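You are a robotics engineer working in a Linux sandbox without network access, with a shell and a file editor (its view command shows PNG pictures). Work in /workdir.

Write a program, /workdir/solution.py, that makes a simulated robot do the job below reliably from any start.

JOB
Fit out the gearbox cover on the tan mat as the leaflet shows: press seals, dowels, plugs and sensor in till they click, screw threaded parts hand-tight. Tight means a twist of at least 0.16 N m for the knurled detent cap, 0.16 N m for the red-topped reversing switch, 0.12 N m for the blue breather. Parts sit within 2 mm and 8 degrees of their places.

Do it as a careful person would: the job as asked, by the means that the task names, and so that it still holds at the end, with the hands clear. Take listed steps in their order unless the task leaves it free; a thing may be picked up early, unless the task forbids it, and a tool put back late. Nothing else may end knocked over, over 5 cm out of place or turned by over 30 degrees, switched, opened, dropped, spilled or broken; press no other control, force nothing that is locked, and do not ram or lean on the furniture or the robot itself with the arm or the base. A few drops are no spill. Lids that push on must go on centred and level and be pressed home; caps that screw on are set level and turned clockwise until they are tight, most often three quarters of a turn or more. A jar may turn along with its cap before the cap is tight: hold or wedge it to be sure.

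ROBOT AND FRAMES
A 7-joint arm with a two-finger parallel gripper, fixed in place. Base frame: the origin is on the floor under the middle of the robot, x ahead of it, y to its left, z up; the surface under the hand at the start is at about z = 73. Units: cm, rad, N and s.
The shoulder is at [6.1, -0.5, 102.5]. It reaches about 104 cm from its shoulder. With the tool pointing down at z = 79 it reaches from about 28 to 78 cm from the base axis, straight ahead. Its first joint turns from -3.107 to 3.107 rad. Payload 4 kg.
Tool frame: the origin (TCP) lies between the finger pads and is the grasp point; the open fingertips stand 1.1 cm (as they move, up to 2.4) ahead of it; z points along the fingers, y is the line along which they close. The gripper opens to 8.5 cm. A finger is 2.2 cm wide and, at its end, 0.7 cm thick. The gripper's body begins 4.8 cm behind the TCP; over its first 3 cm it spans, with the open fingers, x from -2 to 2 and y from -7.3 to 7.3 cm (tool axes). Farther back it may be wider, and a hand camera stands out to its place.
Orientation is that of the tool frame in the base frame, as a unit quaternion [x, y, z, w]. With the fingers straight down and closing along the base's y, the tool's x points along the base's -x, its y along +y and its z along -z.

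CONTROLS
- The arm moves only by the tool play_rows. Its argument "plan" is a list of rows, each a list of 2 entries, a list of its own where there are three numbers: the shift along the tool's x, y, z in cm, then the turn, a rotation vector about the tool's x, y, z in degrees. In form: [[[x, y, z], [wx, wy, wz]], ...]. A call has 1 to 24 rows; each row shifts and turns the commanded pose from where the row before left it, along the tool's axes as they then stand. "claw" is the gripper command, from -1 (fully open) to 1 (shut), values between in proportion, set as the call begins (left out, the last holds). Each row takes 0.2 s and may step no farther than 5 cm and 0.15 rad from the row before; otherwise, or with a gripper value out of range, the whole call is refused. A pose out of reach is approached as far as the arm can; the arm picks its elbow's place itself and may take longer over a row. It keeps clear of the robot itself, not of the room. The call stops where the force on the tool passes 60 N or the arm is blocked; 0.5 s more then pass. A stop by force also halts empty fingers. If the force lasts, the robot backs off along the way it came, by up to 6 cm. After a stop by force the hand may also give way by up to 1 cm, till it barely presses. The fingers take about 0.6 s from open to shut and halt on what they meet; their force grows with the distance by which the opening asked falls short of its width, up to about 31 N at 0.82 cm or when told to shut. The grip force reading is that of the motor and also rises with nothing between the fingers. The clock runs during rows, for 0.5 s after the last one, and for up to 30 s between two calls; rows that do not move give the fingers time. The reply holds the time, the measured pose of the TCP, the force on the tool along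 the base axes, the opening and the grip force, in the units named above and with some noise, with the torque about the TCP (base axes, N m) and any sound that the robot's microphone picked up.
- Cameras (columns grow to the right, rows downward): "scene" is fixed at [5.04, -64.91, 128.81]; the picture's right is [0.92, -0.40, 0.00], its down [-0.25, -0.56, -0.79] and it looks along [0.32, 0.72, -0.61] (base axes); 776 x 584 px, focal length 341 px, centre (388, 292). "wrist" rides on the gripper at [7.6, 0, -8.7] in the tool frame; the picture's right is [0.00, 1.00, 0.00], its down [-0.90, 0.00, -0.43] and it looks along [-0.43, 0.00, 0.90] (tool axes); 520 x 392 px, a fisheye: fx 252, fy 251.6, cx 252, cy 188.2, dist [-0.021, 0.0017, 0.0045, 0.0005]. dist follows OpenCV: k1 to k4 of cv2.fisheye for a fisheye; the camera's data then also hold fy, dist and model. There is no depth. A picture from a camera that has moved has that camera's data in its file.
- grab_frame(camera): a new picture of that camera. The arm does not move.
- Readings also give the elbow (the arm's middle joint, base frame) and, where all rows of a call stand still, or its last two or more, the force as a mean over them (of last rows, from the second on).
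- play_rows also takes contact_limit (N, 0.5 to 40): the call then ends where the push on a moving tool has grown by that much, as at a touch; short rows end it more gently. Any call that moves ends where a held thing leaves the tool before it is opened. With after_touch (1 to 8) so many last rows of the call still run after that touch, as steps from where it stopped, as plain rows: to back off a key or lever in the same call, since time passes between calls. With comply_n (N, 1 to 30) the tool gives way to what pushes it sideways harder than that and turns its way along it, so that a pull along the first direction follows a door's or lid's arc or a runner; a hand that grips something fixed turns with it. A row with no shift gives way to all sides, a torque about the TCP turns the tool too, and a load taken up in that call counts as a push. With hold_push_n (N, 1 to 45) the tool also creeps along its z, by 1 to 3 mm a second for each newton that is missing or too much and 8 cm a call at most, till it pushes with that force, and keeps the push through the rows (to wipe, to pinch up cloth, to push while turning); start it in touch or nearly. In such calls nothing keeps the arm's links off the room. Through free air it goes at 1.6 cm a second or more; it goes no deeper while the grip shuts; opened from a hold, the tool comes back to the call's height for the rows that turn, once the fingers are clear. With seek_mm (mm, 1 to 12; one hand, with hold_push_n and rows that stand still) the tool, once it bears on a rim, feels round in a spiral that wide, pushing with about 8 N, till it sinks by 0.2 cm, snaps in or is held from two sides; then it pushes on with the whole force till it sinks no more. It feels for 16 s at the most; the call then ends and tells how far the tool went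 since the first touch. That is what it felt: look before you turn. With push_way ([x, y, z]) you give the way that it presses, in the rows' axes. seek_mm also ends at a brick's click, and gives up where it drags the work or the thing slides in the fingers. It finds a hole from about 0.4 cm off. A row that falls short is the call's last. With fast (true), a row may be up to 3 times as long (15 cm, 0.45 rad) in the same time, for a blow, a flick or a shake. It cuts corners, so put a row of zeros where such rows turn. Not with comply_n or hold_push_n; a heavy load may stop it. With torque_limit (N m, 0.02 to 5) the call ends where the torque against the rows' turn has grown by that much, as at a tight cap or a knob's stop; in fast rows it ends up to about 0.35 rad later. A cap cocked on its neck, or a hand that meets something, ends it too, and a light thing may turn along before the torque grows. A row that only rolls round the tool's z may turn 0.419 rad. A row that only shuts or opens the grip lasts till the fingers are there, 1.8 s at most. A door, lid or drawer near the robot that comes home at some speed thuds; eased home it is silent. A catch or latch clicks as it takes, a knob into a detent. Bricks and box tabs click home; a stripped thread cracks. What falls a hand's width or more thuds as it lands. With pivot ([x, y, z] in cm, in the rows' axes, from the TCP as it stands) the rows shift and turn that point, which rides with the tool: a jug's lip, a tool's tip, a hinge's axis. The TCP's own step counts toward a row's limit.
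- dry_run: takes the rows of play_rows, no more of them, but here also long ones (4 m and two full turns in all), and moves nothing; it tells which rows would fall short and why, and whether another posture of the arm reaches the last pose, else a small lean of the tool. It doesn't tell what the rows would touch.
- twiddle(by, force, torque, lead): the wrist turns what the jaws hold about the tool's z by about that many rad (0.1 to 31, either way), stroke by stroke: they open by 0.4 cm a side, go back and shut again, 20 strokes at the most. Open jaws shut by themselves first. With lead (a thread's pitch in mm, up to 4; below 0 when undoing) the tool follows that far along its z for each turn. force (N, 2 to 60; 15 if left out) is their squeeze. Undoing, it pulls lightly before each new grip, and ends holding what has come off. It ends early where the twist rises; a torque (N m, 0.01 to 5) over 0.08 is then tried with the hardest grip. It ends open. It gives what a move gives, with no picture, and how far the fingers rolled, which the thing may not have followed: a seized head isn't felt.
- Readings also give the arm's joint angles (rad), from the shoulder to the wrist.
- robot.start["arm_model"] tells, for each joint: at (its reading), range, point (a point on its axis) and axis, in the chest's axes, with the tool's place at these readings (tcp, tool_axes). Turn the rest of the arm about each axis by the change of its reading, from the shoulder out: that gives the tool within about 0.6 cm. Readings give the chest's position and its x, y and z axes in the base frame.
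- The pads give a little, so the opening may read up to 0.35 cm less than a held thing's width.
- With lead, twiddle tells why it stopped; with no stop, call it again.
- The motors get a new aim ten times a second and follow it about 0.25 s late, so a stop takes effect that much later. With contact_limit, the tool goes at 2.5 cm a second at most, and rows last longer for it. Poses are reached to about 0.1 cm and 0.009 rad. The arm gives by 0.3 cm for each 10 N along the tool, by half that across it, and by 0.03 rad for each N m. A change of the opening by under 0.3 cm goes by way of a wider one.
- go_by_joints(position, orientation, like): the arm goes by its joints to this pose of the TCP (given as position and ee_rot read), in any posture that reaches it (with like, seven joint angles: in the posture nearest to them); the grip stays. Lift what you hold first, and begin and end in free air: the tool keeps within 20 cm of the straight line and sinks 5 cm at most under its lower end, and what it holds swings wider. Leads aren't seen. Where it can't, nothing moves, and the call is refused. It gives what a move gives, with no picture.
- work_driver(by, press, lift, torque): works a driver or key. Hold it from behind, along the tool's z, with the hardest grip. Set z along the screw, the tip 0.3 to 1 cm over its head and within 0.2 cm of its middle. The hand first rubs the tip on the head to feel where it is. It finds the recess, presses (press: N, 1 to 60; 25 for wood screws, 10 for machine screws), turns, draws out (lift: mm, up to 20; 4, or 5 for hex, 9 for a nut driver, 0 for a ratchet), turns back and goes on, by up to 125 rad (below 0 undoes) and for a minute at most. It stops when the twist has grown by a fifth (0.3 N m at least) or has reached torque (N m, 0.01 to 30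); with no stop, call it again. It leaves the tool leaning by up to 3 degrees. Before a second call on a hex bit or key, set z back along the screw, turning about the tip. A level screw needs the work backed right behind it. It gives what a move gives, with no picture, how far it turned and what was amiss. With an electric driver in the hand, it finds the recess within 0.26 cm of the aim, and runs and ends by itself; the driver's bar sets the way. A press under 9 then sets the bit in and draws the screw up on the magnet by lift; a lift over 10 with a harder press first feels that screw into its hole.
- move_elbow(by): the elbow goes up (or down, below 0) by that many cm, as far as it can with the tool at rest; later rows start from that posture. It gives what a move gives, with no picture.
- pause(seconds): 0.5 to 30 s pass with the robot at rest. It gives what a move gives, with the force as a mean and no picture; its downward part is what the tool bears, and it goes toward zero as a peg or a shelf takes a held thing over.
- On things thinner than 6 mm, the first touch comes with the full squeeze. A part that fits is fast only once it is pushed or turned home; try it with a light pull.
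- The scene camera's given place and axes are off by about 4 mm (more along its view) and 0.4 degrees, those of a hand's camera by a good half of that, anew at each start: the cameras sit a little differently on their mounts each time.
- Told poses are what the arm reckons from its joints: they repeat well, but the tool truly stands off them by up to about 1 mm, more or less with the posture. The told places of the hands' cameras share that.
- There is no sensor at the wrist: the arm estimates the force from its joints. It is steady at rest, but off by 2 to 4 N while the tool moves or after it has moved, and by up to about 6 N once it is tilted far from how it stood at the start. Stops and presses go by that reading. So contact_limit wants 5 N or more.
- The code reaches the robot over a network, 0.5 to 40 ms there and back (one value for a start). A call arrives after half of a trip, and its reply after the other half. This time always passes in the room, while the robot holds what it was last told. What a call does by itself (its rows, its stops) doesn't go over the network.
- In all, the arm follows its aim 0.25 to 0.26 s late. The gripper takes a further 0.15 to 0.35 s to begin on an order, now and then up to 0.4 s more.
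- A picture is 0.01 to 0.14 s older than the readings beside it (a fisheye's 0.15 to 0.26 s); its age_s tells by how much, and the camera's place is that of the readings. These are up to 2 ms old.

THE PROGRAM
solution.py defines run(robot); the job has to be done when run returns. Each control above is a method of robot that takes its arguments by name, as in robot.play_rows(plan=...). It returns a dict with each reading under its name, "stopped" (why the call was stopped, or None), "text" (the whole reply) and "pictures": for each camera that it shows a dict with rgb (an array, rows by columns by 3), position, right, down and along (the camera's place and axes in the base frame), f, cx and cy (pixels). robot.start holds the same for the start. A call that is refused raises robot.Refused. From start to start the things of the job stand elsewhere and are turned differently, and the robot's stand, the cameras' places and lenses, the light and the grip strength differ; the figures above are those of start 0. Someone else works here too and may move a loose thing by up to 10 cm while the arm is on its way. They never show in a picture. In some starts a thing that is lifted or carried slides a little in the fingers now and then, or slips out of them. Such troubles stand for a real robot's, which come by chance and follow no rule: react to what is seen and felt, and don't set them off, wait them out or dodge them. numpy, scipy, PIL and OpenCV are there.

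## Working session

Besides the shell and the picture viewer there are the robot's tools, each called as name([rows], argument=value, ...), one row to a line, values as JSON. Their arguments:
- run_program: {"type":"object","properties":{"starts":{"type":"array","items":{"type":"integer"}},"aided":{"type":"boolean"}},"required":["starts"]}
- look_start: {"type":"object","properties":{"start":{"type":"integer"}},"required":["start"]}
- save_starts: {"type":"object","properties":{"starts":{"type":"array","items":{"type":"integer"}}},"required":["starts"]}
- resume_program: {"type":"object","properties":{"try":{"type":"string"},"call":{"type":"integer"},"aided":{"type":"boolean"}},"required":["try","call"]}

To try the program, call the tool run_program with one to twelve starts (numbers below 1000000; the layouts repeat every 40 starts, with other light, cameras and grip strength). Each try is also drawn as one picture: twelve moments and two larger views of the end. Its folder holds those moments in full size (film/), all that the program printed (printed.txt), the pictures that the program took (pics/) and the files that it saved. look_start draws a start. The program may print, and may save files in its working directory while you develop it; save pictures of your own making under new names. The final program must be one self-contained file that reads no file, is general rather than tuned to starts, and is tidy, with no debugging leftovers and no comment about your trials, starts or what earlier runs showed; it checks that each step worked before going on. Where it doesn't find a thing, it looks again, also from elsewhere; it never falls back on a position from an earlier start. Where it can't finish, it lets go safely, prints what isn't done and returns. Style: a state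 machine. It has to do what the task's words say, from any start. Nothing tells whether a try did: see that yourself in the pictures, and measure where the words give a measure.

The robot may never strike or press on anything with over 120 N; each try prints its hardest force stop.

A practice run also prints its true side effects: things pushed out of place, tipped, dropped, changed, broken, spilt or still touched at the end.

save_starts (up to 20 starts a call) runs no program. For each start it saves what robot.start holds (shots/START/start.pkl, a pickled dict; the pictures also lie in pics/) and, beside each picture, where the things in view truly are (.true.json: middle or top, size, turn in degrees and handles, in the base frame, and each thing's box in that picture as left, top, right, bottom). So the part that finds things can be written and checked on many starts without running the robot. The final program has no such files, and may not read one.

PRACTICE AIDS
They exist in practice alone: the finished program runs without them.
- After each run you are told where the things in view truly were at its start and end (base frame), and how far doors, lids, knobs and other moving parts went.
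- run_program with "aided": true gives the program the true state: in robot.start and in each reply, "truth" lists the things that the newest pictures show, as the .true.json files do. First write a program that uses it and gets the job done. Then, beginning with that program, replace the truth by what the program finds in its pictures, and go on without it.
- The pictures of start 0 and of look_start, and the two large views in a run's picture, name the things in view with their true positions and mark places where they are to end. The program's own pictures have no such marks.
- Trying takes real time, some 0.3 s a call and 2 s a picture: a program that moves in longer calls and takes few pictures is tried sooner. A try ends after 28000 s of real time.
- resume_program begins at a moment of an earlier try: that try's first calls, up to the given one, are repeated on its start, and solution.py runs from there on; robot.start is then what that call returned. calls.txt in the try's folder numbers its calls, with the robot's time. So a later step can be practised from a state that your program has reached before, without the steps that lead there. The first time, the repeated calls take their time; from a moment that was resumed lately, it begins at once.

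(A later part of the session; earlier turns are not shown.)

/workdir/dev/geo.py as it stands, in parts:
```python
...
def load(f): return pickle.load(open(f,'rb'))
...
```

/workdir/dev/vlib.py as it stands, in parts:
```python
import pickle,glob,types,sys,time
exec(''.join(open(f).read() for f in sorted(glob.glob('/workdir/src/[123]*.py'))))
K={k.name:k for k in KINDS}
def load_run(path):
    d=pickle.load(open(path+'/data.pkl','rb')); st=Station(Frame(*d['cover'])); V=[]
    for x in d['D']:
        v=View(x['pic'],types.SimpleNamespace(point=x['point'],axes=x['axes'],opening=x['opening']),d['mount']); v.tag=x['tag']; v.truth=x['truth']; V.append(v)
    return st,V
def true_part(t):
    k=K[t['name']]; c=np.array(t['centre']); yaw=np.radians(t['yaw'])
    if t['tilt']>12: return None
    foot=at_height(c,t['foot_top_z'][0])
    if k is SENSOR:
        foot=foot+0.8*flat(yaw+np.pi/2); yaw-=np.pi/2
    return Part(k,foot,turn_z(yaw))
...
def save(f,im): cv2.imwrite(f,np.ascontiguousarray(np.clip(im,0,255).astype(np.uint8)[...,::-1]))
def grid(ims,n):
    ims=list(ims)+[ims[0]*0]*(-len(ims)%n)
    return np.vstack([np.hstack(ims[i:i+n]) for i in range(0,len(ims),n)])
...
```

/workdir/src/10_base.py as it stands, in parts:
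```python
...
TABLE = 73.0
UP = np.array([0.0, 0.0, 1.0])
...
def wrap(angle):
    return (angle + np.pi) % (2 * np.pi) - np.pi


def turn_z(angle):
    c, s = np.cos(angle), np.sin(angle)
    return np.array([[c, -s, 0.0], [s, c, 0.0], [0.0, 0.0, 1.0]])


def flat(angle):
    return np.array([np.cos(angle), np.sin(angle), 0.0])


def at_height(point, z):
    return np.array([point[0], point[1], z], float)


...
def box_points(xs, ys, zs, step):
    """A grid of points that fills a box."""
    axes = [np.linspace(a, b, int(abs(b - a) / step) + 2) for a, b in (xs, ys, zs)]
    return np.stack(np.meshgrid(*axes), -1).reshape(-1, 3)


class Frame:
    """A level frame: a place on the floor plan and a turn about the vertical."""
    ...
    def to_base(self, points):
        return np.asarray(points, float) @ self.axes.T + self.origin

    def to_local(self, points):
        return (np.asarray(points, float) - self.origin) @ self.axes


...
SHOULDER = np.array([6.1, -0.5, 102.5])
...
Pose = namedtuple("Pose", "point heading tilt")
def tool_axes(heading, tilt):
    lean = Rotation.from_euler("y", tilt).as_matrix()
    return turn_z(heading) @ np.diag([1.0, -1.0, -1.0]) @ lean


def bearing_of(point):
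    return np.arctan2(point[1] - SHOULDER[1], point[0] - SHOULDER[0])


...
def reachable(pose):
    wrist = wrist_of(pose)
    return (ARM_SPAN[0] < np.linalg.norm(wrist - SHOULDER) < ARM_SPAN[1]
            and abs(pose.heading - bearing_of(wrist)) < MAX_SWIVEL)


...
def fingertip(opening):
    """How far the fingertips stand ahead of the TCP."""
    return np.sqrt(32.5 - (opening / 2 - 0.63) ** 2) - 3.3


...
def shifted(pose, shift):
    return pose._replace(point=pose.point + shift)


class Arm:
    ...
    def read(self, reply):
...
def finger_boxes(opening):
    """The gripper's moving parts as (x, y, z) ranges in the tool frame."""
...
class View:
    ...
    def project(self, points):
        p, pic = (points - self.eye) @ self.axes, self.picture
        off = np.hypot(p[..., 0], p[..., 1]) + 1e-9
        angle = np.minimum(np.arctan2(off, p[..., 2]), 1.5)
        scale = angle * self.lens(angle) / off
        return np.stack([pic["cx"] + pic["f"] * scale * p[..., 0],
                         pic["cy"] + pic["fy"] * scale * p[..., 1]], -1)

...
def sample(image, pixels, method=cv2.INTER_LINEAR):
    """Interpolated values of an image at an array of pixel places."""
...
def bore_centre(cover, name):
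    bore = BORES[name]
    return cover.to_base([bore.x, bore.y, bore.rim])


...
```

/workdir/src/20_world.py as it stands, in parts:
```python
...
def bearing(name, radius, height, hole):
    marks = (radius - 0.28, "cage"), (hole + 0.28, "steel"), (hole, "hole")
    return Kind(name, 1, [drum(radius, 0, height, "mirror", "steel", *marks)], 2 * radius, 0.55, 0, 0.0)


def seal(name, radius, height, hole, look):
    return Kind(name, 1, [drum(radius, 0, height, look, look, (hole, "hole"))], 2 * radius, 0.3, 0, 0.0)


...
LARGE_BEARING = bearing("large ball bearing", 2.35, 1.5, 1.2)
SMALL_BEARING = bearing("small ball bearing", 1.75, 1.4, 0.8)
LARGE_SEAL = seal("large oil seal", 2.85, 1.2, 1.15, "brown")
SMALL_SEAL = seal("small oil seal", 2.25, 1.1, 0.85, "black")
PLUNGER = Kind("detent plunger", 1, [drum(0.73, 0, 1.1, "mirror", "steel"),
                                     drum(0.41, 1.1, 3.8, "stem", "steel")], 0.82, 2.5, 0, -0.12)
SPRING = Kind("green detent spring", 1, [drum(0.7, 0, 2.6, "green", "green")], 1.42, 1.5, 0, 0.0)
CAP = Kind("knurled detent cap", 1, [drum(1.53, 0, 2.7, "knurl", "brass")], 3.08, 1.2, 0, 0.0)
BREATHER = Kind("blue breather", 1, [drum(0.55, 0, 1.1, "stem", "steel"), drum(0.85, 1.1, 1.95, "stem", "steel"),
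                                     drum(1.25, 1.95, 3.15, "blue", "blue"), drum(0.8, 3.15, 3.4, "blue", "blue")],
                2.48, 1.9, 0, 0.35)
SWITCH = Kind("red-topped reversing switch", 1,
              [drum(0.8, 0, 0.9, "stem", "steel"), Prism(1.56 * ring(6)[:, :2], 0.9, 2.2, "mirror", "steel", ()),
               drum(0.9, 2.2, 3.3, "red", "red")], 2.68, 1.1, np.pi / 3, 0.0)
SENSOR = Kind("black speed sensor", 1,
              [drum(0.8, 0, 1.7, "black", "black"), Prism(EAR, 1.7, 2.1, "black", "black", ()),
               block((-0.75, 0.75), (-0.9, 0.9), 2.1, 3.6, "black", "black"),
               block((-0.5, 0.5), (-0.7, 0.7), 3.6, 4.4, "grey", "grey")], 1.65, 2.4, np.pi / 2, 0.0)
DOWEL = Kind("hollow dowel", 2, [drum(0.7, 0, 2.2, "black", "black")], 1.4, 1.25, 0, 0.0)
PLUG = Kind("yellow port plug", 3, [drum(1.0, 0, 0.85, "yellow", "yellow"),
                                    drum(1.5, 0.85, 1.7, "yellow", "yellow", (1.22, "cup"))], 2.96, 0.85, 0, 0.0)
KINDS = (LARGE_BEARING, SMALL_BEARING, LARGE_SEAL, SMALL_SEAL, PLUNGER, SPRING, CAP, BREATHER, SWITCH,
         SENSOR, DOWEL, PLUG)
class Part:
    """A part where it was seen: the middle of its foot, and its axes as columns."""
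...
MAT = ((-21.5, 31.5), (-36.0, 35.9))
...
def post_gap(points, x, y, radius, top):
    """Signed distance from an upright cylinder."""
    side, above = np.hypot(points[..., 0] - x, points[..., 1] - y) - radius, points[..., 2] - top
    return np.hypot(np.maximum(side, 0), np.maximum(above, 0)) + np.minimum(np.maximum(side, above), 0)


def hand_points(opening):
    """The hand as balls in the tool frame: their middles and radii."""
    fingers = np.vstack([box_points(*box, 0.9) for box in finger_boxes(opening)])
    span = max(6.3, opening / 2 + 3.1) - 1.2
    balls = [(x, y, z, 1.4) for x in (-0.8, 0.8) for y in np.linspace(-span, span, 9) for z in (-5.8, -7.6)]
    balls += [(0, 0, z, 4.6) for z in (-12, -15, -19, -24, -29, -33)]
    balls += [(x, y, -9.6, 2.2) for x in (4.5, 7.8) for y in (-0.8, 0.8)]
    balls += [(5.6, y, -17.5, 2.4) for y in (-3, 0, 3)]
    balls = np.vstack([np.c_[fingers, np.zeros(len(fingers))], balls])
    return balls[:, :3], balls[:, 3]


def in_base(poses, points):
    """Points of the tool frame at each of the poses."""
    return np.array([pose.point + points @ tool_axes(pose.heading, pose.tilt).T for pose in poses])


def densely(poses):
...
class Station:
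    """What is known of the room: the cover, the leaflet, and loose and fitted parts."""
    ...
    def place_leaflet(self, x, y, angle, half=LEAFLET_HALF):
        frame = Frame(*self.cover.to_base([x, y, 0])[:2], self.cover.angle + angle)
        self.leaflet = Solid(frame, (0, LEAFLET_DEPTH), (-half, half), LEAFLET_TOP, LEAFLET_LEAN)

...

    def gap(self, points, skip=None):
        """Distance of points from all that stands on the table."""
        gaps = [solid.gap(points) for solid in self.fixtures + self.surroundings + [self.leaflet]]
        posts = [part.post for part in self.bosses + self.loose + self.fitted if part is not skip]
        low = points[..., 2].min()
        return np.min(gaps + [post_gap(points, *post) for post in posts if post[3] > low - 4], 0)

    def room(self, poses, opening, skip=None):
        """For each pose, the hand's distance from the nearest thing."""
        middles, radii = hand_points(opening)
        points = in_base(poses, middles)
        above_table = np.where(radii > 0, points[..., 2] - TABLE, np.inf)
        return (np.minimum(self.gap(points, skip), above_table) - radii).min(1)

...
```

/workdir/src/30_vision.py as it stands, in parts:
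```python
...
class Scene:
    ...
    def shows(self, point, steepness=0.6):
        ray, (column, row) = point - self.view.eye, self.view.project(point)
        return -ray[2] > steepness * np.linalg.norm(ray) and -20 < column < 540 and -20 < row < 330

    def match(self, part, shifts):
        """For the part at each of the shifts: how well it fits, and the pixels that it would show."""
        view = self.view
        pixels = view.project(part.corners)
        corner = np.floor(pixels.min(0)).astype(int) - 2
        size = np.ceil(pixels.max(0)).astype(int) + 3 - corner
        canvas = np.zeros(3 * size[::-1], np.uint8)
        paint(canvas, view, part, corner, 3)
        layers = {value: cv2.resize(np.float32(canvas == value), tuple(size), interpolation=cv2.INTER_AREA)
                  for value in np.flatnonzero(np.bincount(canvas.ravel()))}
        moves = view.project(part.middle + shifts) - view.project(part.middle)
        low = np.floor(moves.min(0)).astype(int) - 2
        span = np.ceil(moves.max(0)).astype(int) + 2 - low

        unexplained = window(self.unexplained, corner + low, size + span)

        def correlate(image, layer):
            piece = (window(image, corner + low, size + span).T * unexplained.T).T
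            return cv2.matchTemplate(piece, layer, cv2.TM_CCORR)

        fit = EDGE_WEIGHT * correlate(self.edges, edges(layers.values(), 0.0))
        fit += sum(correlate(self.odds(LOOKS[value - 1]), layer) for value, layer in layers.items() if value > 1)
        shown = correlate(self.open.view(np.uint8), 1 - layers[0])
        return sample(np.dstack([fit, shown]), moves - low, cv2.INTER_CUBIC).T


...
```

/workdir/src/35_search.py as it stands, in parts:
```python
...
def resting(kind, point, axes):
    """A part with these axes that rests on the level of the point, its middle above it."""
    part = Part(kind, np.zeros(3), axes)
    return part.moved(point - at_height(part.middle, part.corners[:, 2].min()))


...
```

```bash
cd /workdir && python3 - <<'E'
w=open('/workdir/src/20_world.py').read()
w=w.replace("2 * radius, 0.55, 0, 0.0)","2 * radius, 0.75, 0, 0.0)").replace("2 * radius, 0.3, 0, 0.0)","2 * radius, 0.35, 0, 0.0)")
w=w.replace("0.82, 2.5, 0, -0.12)","0.82, 2.55, 0, -0.12)").replace("1.42, 1.5, 0, 0.0)","1.42, 1.55, 0, 0.0)").replace("2.48, 1.9, 0, 0.35)","2.48, 2.0, 0, 0.35)").replace("2.68, 1.1, np.pi / 3","2.68, 1.15, np.pi / 3").replace("1.4, 1.25, 0, 0.0)","1.4, 1.3, 0, 0.0)").replace("2.96, 0.85, 0, 0.0)","2.96, 0.92, 0, 0.0)")
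a=w.index("def hand_points("); b=w.index("def in_base(")
w=w[:a]+'''def hand_points(opening):
    """The hand as balls in the tool frame: their middles and radii."""
    fingers = np.vstack([box_points(*box, 1.1) for box in finger_boxes(opening)])
    swing = 0.58 - np.arcsin((opening / 2 - 0.57) / 5.75)
    joints = np.array([[opening / 2 + 2.55, fingertip(opening) - 5.1],
                       [3.06 + 3.17 * np.cos(swing), -8.35 + 3.17 * np.sin(swing)], [3.06, -8.35]])
    links = np.vstack([np.linspace(joints[0], joints[1], 6), np.linspace(joints[1], joints[2], 4)])
    balls = [(x, side * y, z, 0.7) for x in (-0.75, 0.75) for side in (-1, 1) for y, z in links]
    balls += [(x, y, z, 1.3) for x in (-0.8, 0.8) for y in (-2.4, -0.8, 0.8, 2.4) for z in (-5.9, -7.5)]
    balls += [(0, 0, z, 4.6) for z in (-12, -15, -19, -24, -29, -33)]
    balls += [(x, y, -9.6, 2.2) for x in (4.5, 7.8) for y in (-0.8, 0.8)]
    balls += [(5.6, y, -17.5, 2.4) for y in (-3, 0, 3)]
    balls = np.vstack([np.c_[fingers, np.zeros(len(fingers))], balls])
    return balls[:, :3], balls[:, 3]


'''+w[b:]
w=w.replace("def gap(self, points, skip=None):","def gap(self, points, skip=()):").replace("if part is not skip]","if part not in skip]").replace("def room(self, poses, opening, skip=None):","def room(self, poses, opening, skip=()):")
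w=w.replace("above_table = np.where(radii > 0, points[..., 2] - TABLE, np.inf)","above_table = (points[..., 2] - TABLE) * np.where(radii > 0, 1, 6)")
w=w.replace('''    def gap(self, points, skip=()):
        """Distance of points from all''','''    def at_bore(self, name):
        """A bore's boss and the parts that are in it."""
        centre = bore_centre(self.cover, name)
        return [part for part in self.bosses + self.fitted if np.linalg.norm((part.foot - centre)[:2]) < 0.5]

    def gap(self, points, skip=()):
        """Distance of points from all''')
open('/workdir/src/20_world.py','w').write(w)
v=open('/workdir/src/30_vision.py').read()
v=v.replace('''    def match(self''','''    def shows_well(self, part):
        clear = sample(self.unexplained * self.open, self.view.project(part.corners)).mean()
        return self.shows(part.middle, 0.7) and clear > 0.7 and np.linalg.norm(part.middle - self.view.eye) < 36

    def match(self''')
open('/workdir/src/30_vision.py','w').write(v)
E
cat > src/40_plan.py <<'E'


# ---------------------------------------------------------------- grips and placings

# Heights of the part's foot: where it meets its bore, where it stops when it is set in, and
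# where it ends. The twist is asked of a threaded part, well above what counts as tight.
Step = namedtuple("Step", "kind bore entry set seat finish twist", defaults=[0.0])
STEPS = (
    Step(LARGE_BEARING, "large", 76.94, 76.2, 76.2, "slip"),
    Step(SMALL_BEARING, "small", 76.94, 76.2, 76.2, "slip"),
    Step(LARGE_SEAL, "large", 77.7, 77.2, 76.94, "click"),
    Step(SMALL_SEAL, "small", 77.6, 77.2, 76.94, "click"),
    Step(PLUNGER, "detent", 78.54, 76.2, 76.2, "slip"),
    Step(SPRING, "detent", 80.0, 77.25, 77.25, "slip"),
    Step(CAP, "detent", 80.0, 78.3, 77.8, "screw", 0.22),
    Step(BREATHER, "vent", 78.23, 77.6, 77.1, "screw", 0.17),
    Step(SWITCH, "switch", 77.62, 77.2, 76.7, "screw", 0.22),
    Step(SENSOR, "sensor", 78.02, 76.7, 76.32, "click"),
    Step(DOWEL, "dowel 1", 77.33, 76.6, 76.2, "click"),
    Step(DOWEL, "dowel 2", 77.33, 76.6, 76.2, "click"),
    Step(PLUG, "port 1", 77.23, 76.7, 76.4, "click"),
    Step(PLUG, "port 2", 77.23, 76.7, 76.4, "click"),
    Step(PLUG, "port 3", 77.23, 76.7, 76.4, "click"),
)
SOFT = (LARGE_SEAL, SMALL_SEAL)
STAND_OFF = 6.0
SWIVELS = np.radians(np.arange(-135, 136, 15))
TILT_RANGE = np.radians([-42, 62])

Grip = namedtuple("Grip", "cost pose opening width")


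def azimuth(way):
    return np.arctan2(way[1], way[0])


def backed(pose, distance):
    return shifted(pose, -distance * tool_axes(pose.heading, pose.tilt)[:, 2])


def headings_at(point, angle=None, spacing=2 * np.pi):
    """Headings that the wrist can take at a point: all, or those at a spacing from an angle."""
    bearing = bearing_of(point)
    if angle is None:
        return bearing + SWIVELS
    return bearing + wrap(angle - bearing + np.arange(0, 6.2, spacing))


def cramp(room):
    """What it costs to work with so little room."""
    return 12 * np.maximum(0.8 - room, 0) ** 2 + 0.15 * np.maximum(2.0 - room, 0)


def tips_at(point, width, heading, tilt, floor):
    """The pose with the fingertips round a point; leaning, their lower corner stays off the floor."""
    inset = 0.5 * np.clip(tilt / 0.35, -1, 1)
    dip = (1.1 - abs(inset)) * abs(np.sin(tilt))
    point = at_height(point, max(point[2] + dip / 2, floor + 0.17 + dip))
    return Pose(point - tool_axes(heading, tilt) @ [-inset, 0, fingertip(width)], heading, tilt)


class Held:
    """A part in the tool's frame."""

    def __init__(self, part, pose):
        axes = tool_axes(pose.heading, pose.tilt)
        self.kind, self.part = part.kind, Part(part.kind, (part.foot - pose.point) @ axes, axes.T @ part.axes)
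        axis = part.axes[:, 2]
        self.crosswise = abs(self.part.axes[1, 2]) < 0.3
        self.tilt = pose.tilt
        self.slope = np.arctan2(axis[2], axis @ flat(pose.heading))

    def tilt_for(self, slope):
        """The tool's tilt that gives the part's axis this slope."""
        return self.tilt + wrap(slope - self.slope)

    def at(self, pose):
        axes = tool_axes(pose.heading, pose.tilt)
        return Part(self.kind, pose.point + axes @ self.part.foot, axes @ self.part.axes)

    def pose_for(self, foot, heading, tilt):
        return Pose(foot - tool_axes(heading, tilt) @ self.part.foot, heading, tilt)

    def resting_tilt(self):
        """The tilt for setting it down as near to standing as the hand can, and how many regrips remain."""
        upside_down = self.at(Pose(np.zeros(3), 0.0, self.tilt)).axes[2, 2] < -0.7
        for rank, slope in ((0, np.pi / 2), (1, 0.0), (1, np.pi))[:1 + 2 * upside_down] if self.crosswise else ():
            if TILT_RANGE[0] < self.tilt_for(slope) < TILT_RANGE[1]:
                return self.tilt_for(slope), rank
        return self.tilt, 2 + upside_down


def placing(station, held, step):
    """The best pose that sets the held part into its bore, or None if it needs a new grip."""
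    tilt = held.tilt_for(np.pi / 2)
    foot = at_height(bore_centre(station.cover, step.bore), step.set)
    headings = headings_at(foot)
    if held.kind is SENSOR:
        ear = azimuth(held.at(Pose(foot, 0.0, tilt)).axes[:, 0])
        headings = headings_at(foot, station.cover.angle + np.pi - ear)
    poses = [held.pose_for(foot, heading, tilt) for heading in headings]
    poses = [pose for pose in poses if reachable(pose) and reachable(shifted(pose, 1.5 * UP))]
    allowed = least_tilt(at_height(foot, 80.0)) + (0.04 if step.finish == "screw" else 0.15)
    if not (poses and held.crosswise and abs(tilt) < allowed):
        return None
    room = station.room(poses, held.kind.width + 0.7, station.at_bore(step.bore))
    costs = cramp(room) + [0.2 * abs(pose.heading - bearing_of(foot)) for pose in poses]
    return poses[costs.argmin()] if room[costs.argmin()] > 0.1 else None


def least_tilt(point):
    """The tilt that the tool needs to have its fingertips at a point."""
    poses = (tips_at(point, 1.0, bearing_of(point), tilt, TABLE) for tilt in np.radians(np.arange(0, 60)))
    return next((pose.tilt for pose in poses if reachable(pose)), np.pi / 3)


def holds(part):
    """The ways to take a part, as (point for the fingertips, width, headings, tilts)."""
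    kind, axis, floor = part.kind, part.axes[:, 2], part.corners[:, 2].min()
    leaning = np.radians(np.arange(-40, 61, 5))
    if abs(axis[2]) > 0.95:
        flats = azimuth(part.axes[:, 0]) + (np.pi / 6 if kind is SWITCH else 0) * 0
        headings = headings_at(part.foot, flats, kind.flats) if kind.flats else headings_at(part.foot)
        if part.upright:
            return [(part.foot + kind.hold * UP, kind.width, headings, np.radians(np.arange(-12, 49, 3)))]
        return [(at_height(part.foot, floor + 0.3), kind.width, headings, leaning)]
    head = at_height(part.foot + axis * (kind.hold + part.length) / 2, floor)
    return [(head, kind.width, headings_at(head, azimuth(axis), np.pi), leaning),
            (at_height(part.middle, floor), part.length, headings_at(head, azimuth(axis) + np.pi / 2, np.pi), leaning)]


def best_grip(station, part, step):
    """The grip that has room and brings the part nearest to its bore, or None."""
    floor, options = part.corners[:, 2].min(), []
    for point, width, headings, tilts in holds(part):
        poses = [tips_at(point, width, heading, tilt, floor) for heading in headings for tilt in tilts]
        for pose in (pose for pose in poses if reachable(pose) and reachable(backed(pose, STAND_OFF))):
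            held = Held(part, pose)
            tilt, rank = held.resting_tilt()
            cost = 2.5 * rank + abs(pose.tilt) + abs(tilt) + 0.5 * (tilt < -0.5)
            options.append((cost + 0.2 * abs(pose.heading - bearing_of(point)), pose, width, held))
    best = None
    for cost, pose, width, held in sorted(options, key=lambda option: option[0]):
        if best and cost > best.cost:
            break
        way = [pose, backed(pose, 2), backed(pose, 4), backed(pose, STAND_OFF), shifted(pose, 2 * UP)]
        cost += 0 if placing(station, held, step) else 1.0
        for play, risk in ((1.5, 0.0), (0.7, 0.4)):
            room = min(station.room(way, opening, [part]).min() for opening in (width, width + play))
            if room > 0 and not (best and cost + risk + cramp(room) > best.cost):
                best = Grip(cost + risk + cramp(room), pose, width + play, width)
    return best


def resting_place(station, held, near):
    """The pose that sets the held part down on a free spot of the mat within easy reach."""
    tilt, rank = held.resting_tilt()
    spots = station.cover.to_base(box_points((MAT[0][0] + 4, 9), (MAT[1][0] + 4, MAT[1][1] - 3), (TABLE, TABLE), 1.5)[::2])
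    free = np.min([station.gap(spots + height * UP) for height in (0.5, 4)], 0)
    out = np.linalg.norm((spots - SHOULDER)[:, :2], axis=1)
    costs = (0.02 * np.linalg.norm(spots - near, axis=1) + 0.25 * np.maximum(6.5 + 2 * rank - free, 0)
             + 0.2 * np.maximum(out - (56 if rank else 66), 0) + 0.2 * np.maximum(36 - out, 0))
    best = (np.inf, None)
    for cost, spot in sorted(zip(costs, spots), key=lambda option: option[0])[:150]:
        if cost > best[0]:
            break
        poses = []
        for heading in headings_at(spot)[::2]:
            part = held.at(Pose(np.zeros(3), heading, tilt))
            poses.append(Pose(spot - at_height(part.middle, part.corners[:, 2].min()), heading, tilt))
        for pose in (pose for pose in poses if reachable(pose) and reachable(backed(pose, STAND_OFF))):
            room = station.room([pose, backed(pose, 3)], held.kind.width + 1.2).min()
            total = cost + cramp(room) + 0.1 * abs(pose.heading - bearing_of(spot))
            best = min(best, (total, pose), key=lambda option: option[0])
    return best[1]


def working_pose(station, point, opening, bore):
    """The steepest pose with room that has the fingertips at a point over a bore."""
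    tilt = least_tilt(point)
    poses = [Pose(point - tool_axes(heading, tilt)[:, 2] * fingertip(opening), heading, tilt)
             for heading in headings_at(point)]
    poses = [pose for pose in poses if reachable(pose)] or [poses[len(poses) // 2]]
    room = station.room(poses, opening, station.at_bore(bore))
    return poses[np.argmin(cramp(room) + [0.2 * abs(pose.heading - bearing_of(point)) for pose in poses])]
E
sed -i 's/        flats = azimuth(part.axes\[:, 0\]) + (np.pi \/ 6 if kind is SWITCH else 0) \* 0/        flats = azimuth(part.axes[:, 0])/' src/40_plan.py
sed -i "s#src/\[123\]\*.py#src/[1234]*.py#" dev/vlib.py
cat > dev/ev_plan.py <<'E'
exec(open('/workdir/dev/vlib.py').read())
import json
from multiprocessing import Pool
C=pickle.load(open('/workdir/dev/covers.pkl','rb'))
def one(s):
    T=[]
    for cam in ('scene','wrist'):
        t=json.load(open(f'/workdir/shots/{s}/pics/000_{cam}.true.json')); t=t if isinstance(t,list) else t['things']
        T+=[x for x in t if 'centre' in x and not any(x['name']==y['name'] and x['centre']==y['centre'] for y in T)]
    if s not in C: return f'{s} no cover'
    x,y,a=C[s]; d,l=turn_z(-a)[:2,:2]@[x,y]; d=52.2+5*round((d-52.2)/5); l=5*round(l/5); x,y=turn_z(a)[:2,:2]@[d,l]
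    st=Station(Frame(x,y,a)); lf=[t for t in T if 'leaflet' in t['name']]
    if lf:
        t=lf[0]; b=np.radians(t['yaw']+90); f=st.cover.to_local(np.array(t['centre'])-flat(b)*9.65); st.place_leaflet(f[0],f[1],wrap(b-a))
    else: st.place_leaflet(11.5,0,0)
    for t in T:
        if t['name'] not in K: continue
        p=true_part(t)
        if p is None:
            k=K[t['name']]; ax=np.diag([1.,-1,-1]) if t['tilt']>170 else Rotation.from_euler('ZYZ',[{4:-0.6,19:2.46,28:2.36}[s],np.pi/2-k.rest,0]).as_matrix()
            p=resting(k,at_height(t['centre'],TABLE),ax)
        st.loose.append(p)
    out=[]; n=0; t0=time.time()
    for step in STEPS:
        c=[p for p in st.loose if p.kind is step.kind]
        if c:
            part=c[0]
            for it in range(5):
                g=best_grip(st,part,step)
                if g is None: out.append(f'  NO GRIP {step.kind.name} {st.cover.to_local(part.foot).round(1)}'); st.loose.remove(part); break
                room=st.room([g.pose,backed(g.pose,2),backed(g.pose,4)],g.opening,[part]).min()
                if room<0.6 or not part.upright: out.append(f'  {step.kind.name} {st.cover.to_local(part.foot).round(1)} room {room:.2f} play {g.opening-g.width:.1f} w {g.width} sw {np.degrees(g.pose.heading-bearing_of(part.foot)):.0f} tilt {np.degrees(g.pose.tilt):.0f}')
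                st.loose.remove(part); h=Held(part,g.pose); pl=placing(st,h,step)
                if pl:
                    r=st.room([pl],step.kind.width+.7,st.at_bore(step.bore))[0]
                    if r<0.4 or abs(pl.tilt)>0.16: out.append(f'  place {step.kind.name} {step.bore} room {r:.2f} tilt {np.degrees(pl.tilt):.0f}')
                    break
                rp=resting_place(st,h,part.foot); n+=1
                if rp is None: out.append('  NO REST'); break
                was=part; part=h.at(rp); r=st.room([rp],step.kind.width+1.2)[0]
                if r<0.6 or not was.upright: out.append(f'  rest {step.kind.name} {st.cover.to_local(part.foot).round(1)} room {r:.2f} tilt {np.degrees(rp.tilt):.0f} axis {part.axes[:,2].round(2)}')
                if abs(part.axes[2,2])<0.7: part=resting(part.kind,at_height(part.middle,TABLE),Rotation.from_euler('ZYZ',[azimuth(part.axes[:,2]),np.pi/2-part.kind.rest,0]).as_matrix())
                st.loose.append(part)
            else: out.append(f'  LOOP {step.kind.name} {step.bore}'); st.loose.remove(part)
        st.fitted.append(Part(step.kind,at_height(bore_centre(st.cover,step.bore),step.seat),turn_z(a+np.pi)))
    return '\n'.join([f'{s}: regrasps {n} {time.time()-t0:.0f}s']+out)
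with Pool(2) as P:
    for o in P.imap(one,[int(a) for a in sys.argv[1:]] or range(40)): print(o,flush=True)
E
export OMP_NUM_THREADS=1 OPENBLAS_NUM_THREADS=1; time python3 dev/ev_plan.py 2>&1 | tail -120
```

```text
0: regrasps 2 5s
1: regrasps 0 14s
  small ball bearing [  6.7 -17.2  73. ] room 0.52 play 1.5 w 3.5 sw -75 tilt -6
  hollow dowel [ -1.9 -16.   73. ] room 0.36 play 1.5 w 1.4 sw -75 tilt -6
2: regrasps 2 7s
3: regrasps 0 11s
  green detent spring [  1.9 -16.   73. ] room 0.48 play 1.5 w 1.42 sw -60 tilt -3
4: regrasps 1 3s
  NO GRIP detent plunger [10.   0.9 73.9]
5: regrasps 2 5s
6: regrasps 2 3s
7: regrasps 2 9s
  hollow dowel [-10.2  -6.6  73. ] room 0.57 play 1.5 w 1.4 sw 30 tilt 6
8: regrasps 1 9s
  red-topped reversing switch [-10.9  -6.1  73. ] room 0.60 play 1.5 w 2.68 sw 39 tilt 0
9: regrasps 3 11s
  black speed sensor [-10.2   2.8  73. ] room 0.42 play 0.7 w 1.65 sw 22 tilt -6
10 no cover
11: regrasps 0 7s
12: regrasps 2 6s
13: regrasps 8 22s
  LOOP knurled detent cap detent
  place hollow dowel dowel 2 room 1.61 tilt 18
14: regrasps 1 4s
15: regrasps 2 7s
16: regrasps 1 3s
17: regrasps 0 3s
18: regrasps 3 6s
  black speed sensor [-9.8 -6.9 73. ] room 0.18 play 0.7 w 1.65 sw 71 tilt 48
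19 no cover
20: regrasps 2 11s
  hollow dowel [ -5.7 -17.9  73. ] room 0.42 play 1.5 w 1.4 sw -60 tilt 30
21 no cover
22: regrasps 3 12s
  blue breather [-14.9  -8.1  76.4] room 1.08 play 1.5 w 2.48 sw 0 tilt -30
  rest blue breather [-17.6 -11.1  74.2] room -0.60 tilt 60 axis [ 0.73 -0.68 -0.  ]
  blue breather [-17.6 -11.2  73.5] room 1.80 play 1.5 w 2.48 sw -46 tilt -10
  rest blue breather [-17.5 -11.3  73. ] room 2.58 tilt 60 axis [ 0. -0.  1.]
  black speed sensor [ 16.6 -29.8  73. ] room 0.31 play 1.5 w 1.65 sw -16 tilt 30
  hollow dowel [ -0.2 -16.2  73. ] room 0.47 play 1.5 w 1.4 sw -60 tilt -6
23: regrasps 3 10s
  detent plunger [-9.9  4.4 73. ] room 0.56 play 1.5 w 0.82 sw 0 tilt -6
24: regrasps 2 8s
  red-topped reversing switch [ 21.9 -27.6  73. ] room 0.23 play 0.7 w 2.68 sw 34 tilt 48
25: regrasps 0 4s
26 no cover
27 no cover
28: regrasps 5 5s
  blue breather [  1.  -18.9  73.5] room 0.13 play 1.5 w 2.48 sw -60 tilt 5
  rest blue breather [-15.9  22.4  73.5] room 1.60 tilt 5 axis [-0.72 -0.6   0.34]
  blue breather [-15.9  22.4  73.5] room 1.81 play 1.5 w 2.48 sw -14 tilt 0
  rest blue breather [-15.9  22.4  73.5] room 1.60 tilt 0 axis [-0.72 -0.6   0.34]
  blue breather [-15.9  22.4  73.5] room 1.81 play 1.5 w 2.48 sw -14 tilt 0
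  rest blue breather [-15.9  22.4  73.5] room 1.60 tilt 0 axis [-0.72 -0.6   0.34]
  blue breather [-15.9  22.4  73.5] room 1.81 play 1.5 w 2.48 sw -14 tilt 0
  rest blue breather [-15.9  22.4  73.5] room 1.60 tilt 0 axis [-0.72 -0.6   0.34]
  blue breather [-15.9  22.4  73.5] room 1.81 play 1.5 w 2.48 sw -14 tilt 0
  rest blue breather [-15.9  22.4  73.5] room 1.60 tilt 0 axis [-0.72 -0.6   0.34]
  LOOP blue breather vent
29: regrasps 2 9s
30: regrasps 1 6s
  NO GRIP blue breather [ 21.1 -24.2  73. ]
  red-topped reversing switch [  2.2 -16.9  73. ] room 0.17 play 0.7 w 2.68 sw 140 tilt 15
31: regrasps 2 5s
32: regrasps 1 4s
33: regrasps 5 7s
  red-topped reversing switch [ -3.4 -15.8  73. ] room 0.06 play 1.5 w 2.68 sw -59 tilt -6
34: regrasps 2 5s
35: regrasps 3 5s
36: regrasps 2 4s
37: regrasps 2 5s
  NO GRIP large ball bearing [16.7 23.9 73. ]
38 no cover
39: regrasps 1 4s
  NO GRIP blue breather [ 13.7 -23.4  73. ]
real	2m0.554s
user	3m57.784s
sys	0m0.209s
```

```bash
cd /workdir && python3 - <<'E'
s=open('/workdir/dev/ev_plan.py').read()
a=s.index("def one(s):"); b=s.index("    out=[]; n=0")
setup=s[a:b].replace("def one(s):","def layout(s):").replace("if s not in C: return f'{s} no cover'","if s not in C: return None")+"    return st\n"
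open('/workdir/dev/vlib.py','a').write("import json\nC=pickle.load(open('/workdir/dev/covers.pkl','rb'))\nC[19]=(65.2,22.7,np.pi/4)\n"+setup)
s=s[:a]+"def one(s):\n    st=layout(s)\n    if st is None: return f'{s} no cover'\n    a=st.cover.angle\n"+s[b:]
s=s.replace("C=pickle.load(open('/workdir/dev/covers.pkl','rb'))\n","")
open('/workdir/dev/ev_plan.py','w').write(s)
E
cat > /tmp/a.py <<'E'
exec(open('/workdir/dev/vlib.py').read())
def why(st,part,pose,op):
    m,r=hand_points(op); P=in_base([pose,backed(pose,2),backed(pose,4),backed(pose,6)],m)
    g={n:(s.gap(P)-r) for n,s in zip(('plate','casting','rack','bench','wall','next','nextleaf','leaflet'),st.fixtures+st.surroundings+[st.leaflet])}
    for p in st.bosses+st.loose:
        if p is not part: g[p.kind.name]=post_gap(P,*p.post)-r
    g['table']=(P[...,2]-TABLE)*np.where(r>0,1,6)-r
    n=min(g,key=lambda n:g[n].min()); i=np.unravel_index(g[n].argmin(),g[n].shape)
    return round(g[n].min(),2),n,m[i[1]].round(1)
for s,k in ((4,PLUNGER),(30,BREATHER),(37,LARGE_BEARING),(39,BREATHER),(18,SENSOR),(33,SWITCH),(30,SWITCH),(24,SWITCH),(28,BREATHER)):
    st=layout(s); part=[p for p in st.loose if p.kind is k][0]
    st.loose=[p for p in st.loose if KINDS.index(p.kind)>=KINDS.index(k)]
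    print(s,k.name,'yaw',np.degrees(st.cover.angle).round(),'bearing-yaw',np.degrees(bearing_of(part.foot)-st.cover.angle).round(),'r',np.linalg.norm((part.foot-SHOULDER)[:2]).round(1),'leaflet gap',st.leaflet.gap(part.middle).round(1))
    for point,width,hs,ts in holds(part):
        if part.upright: hs=bearing_of(point)+np.radians(np.arange(-145,146,5)); ts=np.radians(np.arange(-30,70,3))
        o=[]
        for h in hs:
            for t in ts:
                p=tips_at(point,width,h,t,TABLE)
                if reachable(p) and reachable(backed(p,6)): o.append((st.room([p,backed(p,2),backed(p,4),backed(p,6)],width+.7,[part]).min(),h,t,p))
        o.sort(key=lambda x:-x[0])
        for r,h,t,p in o[:2]: print('   w',width,'sw',np.degrees(h-bearing_of(point)).round(),'tilt',np.degrees(t).round(),why(st,part,p,width+.7))
E
python3 /tmp/a.py
```

```text
4 detent plunger yaw 45.0 bearing-yaw -17.0 r 66.1 leaflet gap 1.3
   w 0.82 sw -60.0 tilt 20.0 (np.float64(-0.64), 'leaflet', array([-1.9, -3.9, -0.8]))
   w 0.82 sw 120.0 tilt -20.0 (np.float64(-0.64), 'leaflet', array([ 1.9,  3.9, -0.8]))
   w 3.8 sw 29.0 tilt 20.0 (np.float64(-0.21), 'casting', array([-1.9, -2.6, -1. ]))
   w 3.8 sw -151.0 tilt -20.0 (np.float64(-0.21), 'casting', array([ 1.9,  2.6, -1. ]))
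30 blue breather yaw 45.0 bearing-yaw -23.0 r 75.3 leaflet gap 3.2
   w 2.48 sw 70.0 tilt 51.0 (np.float64(0.76), 'leaflet', array([ 1.9, -4.7, -0.9]))
   w 2.48 sw 70.0 tilt 48.0 (np.float64(0.61), 'leaflet', array([ 1.9, -4.7, -0.9]))
37 large ball bearing yaw 45.0 bearing-yaw 13.0 r 82.1 leaflet gap 2.9
   w 4.7 sw -55.0 tilt 69.0 (np.float64(-0.01), 'knurled detent cap', array([ 0. , -5.8, -1.2]))
   w 4.7 sw -55.0 tilt 66.0 (np.float64(-0.05), 'leaflet', array([1.1, 4.1, 1.4]))
39 blue breather yaw 45.0 bearing-yaw -36.0 r 82.8 leaflet gap 2.4
   w 2.48 sw 55.0 tilt 69.0 (np.float64(0.15), 'leaflet', array([ 0.4, -2.3,  2.3]))
   w 2.48 sw 55.0 tilt 66.0 (np.float64(0.1), 'leaflet', array([ 1.1, -2.3,  2.3]))
18 black speed sensor yaw 45.0 bearing-yaw -29.0 r 55.6 leaflet gap 19.6
   w 1.65 sw 30.0 tilt 69.0 (np.float64(1.55), 'casting', array([0.4, 1.9, 2.4]))
   w 1.65 sw 30.0 tilt 66.0 (np.float64(1.51), 'casting', array([0.4, 1.9, 2.4]))
33 red-topped reversing switch yaw 45.0 bearing-yaw -24.0 r 65.3 leaflet gap 13.7
   w 2.68 sw -65.0 tilt -6.0 (np.float64(0.27), 'casting', array([-1.4, -3.7,  0.4]))
   w 2.68 sw 115.0 tilt 6.0 (np.float64(0.27), 'casting', array([1.4, 3.7, 0.4]))
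30 red-topped reversing switch yaw 45.0 bearing-yaw -24.0 r 55.1 leaflet gap 8.9
   w 2.68 sw -65.0 tilt -21.0 (np.float64(1.01), 'rack', array([1.1, 3. , 1.7]))
   w 2.68 sw 115.0 tilt 21.0 (np.float64(1.01), 'rack', array([-1.1, -3. ,  1.7]))
24 red-topped reversing switch yaw 45.0 bearing-yaw -34.0 r 85.0 leaflet gap 6.6
   w 2.68 sw 50.0 tilt 48.0 (np.float64(1.82), 'bench', array([-0.8,  6. , -7.2]))
   w 2.68 sw 45.0 tilt 51.0 (np.float64(1.65), 'leaflet', array([ 0.8, -5.3, -5.4]))
28 blue breather yaw 45.0 bearing-yaw -30.0 r 68.4 leaflet gap 10.3
   w 2.48 sw 118.0 tilt -5.0 (np.float64(0.14), 'plate', array([1.1, 2.3, 2.3]))
   w 2.48 sw -62.0 tilt 5.0 (np.float64(0.14), 'plate', array([-1.1, -2.3,  2.3]))
   w 3.4 sw 29.0 tilt -5.0 (np.float64(-1.21), 'rack', array([1.1, 2.8, 2.2]))
   w 3.4 sw -151.0 tilt -40.0 (np.float64(-1.22), 'rack', array([ 1.1, -2.8,  2.2]))
```

```bash
cd /workdir && cat > /tmp/a.py <<'E'
exec(open('/workdir/dev/vlib.py').read())
ims=[]
st,V=load_run('runs/009_start12'); v=V[5]
d=pickle.load(open('runs/009_start12/data.pkl','rb'))
for v,xp in ((V[4],1.35),):
    Y,Z=np.meshgrid(np.arange(0,9.8,.025),np.arange(2.6,-7.2,-.025))
    P=v.tool[0]+np.stack([0*Y+xp,Y,Z],-1)@v.tool[1].T
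    im=np.clip(sample(v.rgb,v.project(P),cv2.INTER_CUBIC)*2.6,0,255).copy()
    for k in range(10): im[:,k*40]=(0,255,0) if k%5==0 else (0,110,0); im[int((2.6-(2-k))*40)]=(0,255,0) if k==2 else (0,110,0)
    for xs,ys,zs in finger_boxes(v.opening):
        if ys[0]>0: cv2.rectangle(im,(int(ys[0]*40),int((2.6-zs[0])*40)),(int(ys[1]*40),int((2.6-zs[1])*40)),(255,0,0),1)
    ims.append(cv2.resize(im,(520,392)))
for s,i in ((15,None),(12,4),(0,8),(22,8),(7,4)):
    st,V=load_run(f'runs/009_start{s}')
    v=V[i] if i else [v for v in V if v.tag=='near large oil seal'][0]
    ims.append(v.rgb)
save('/tmp/a.png',grid(ims,3))
E
python3 /tmp/a.py
```

```text
(no output)
```

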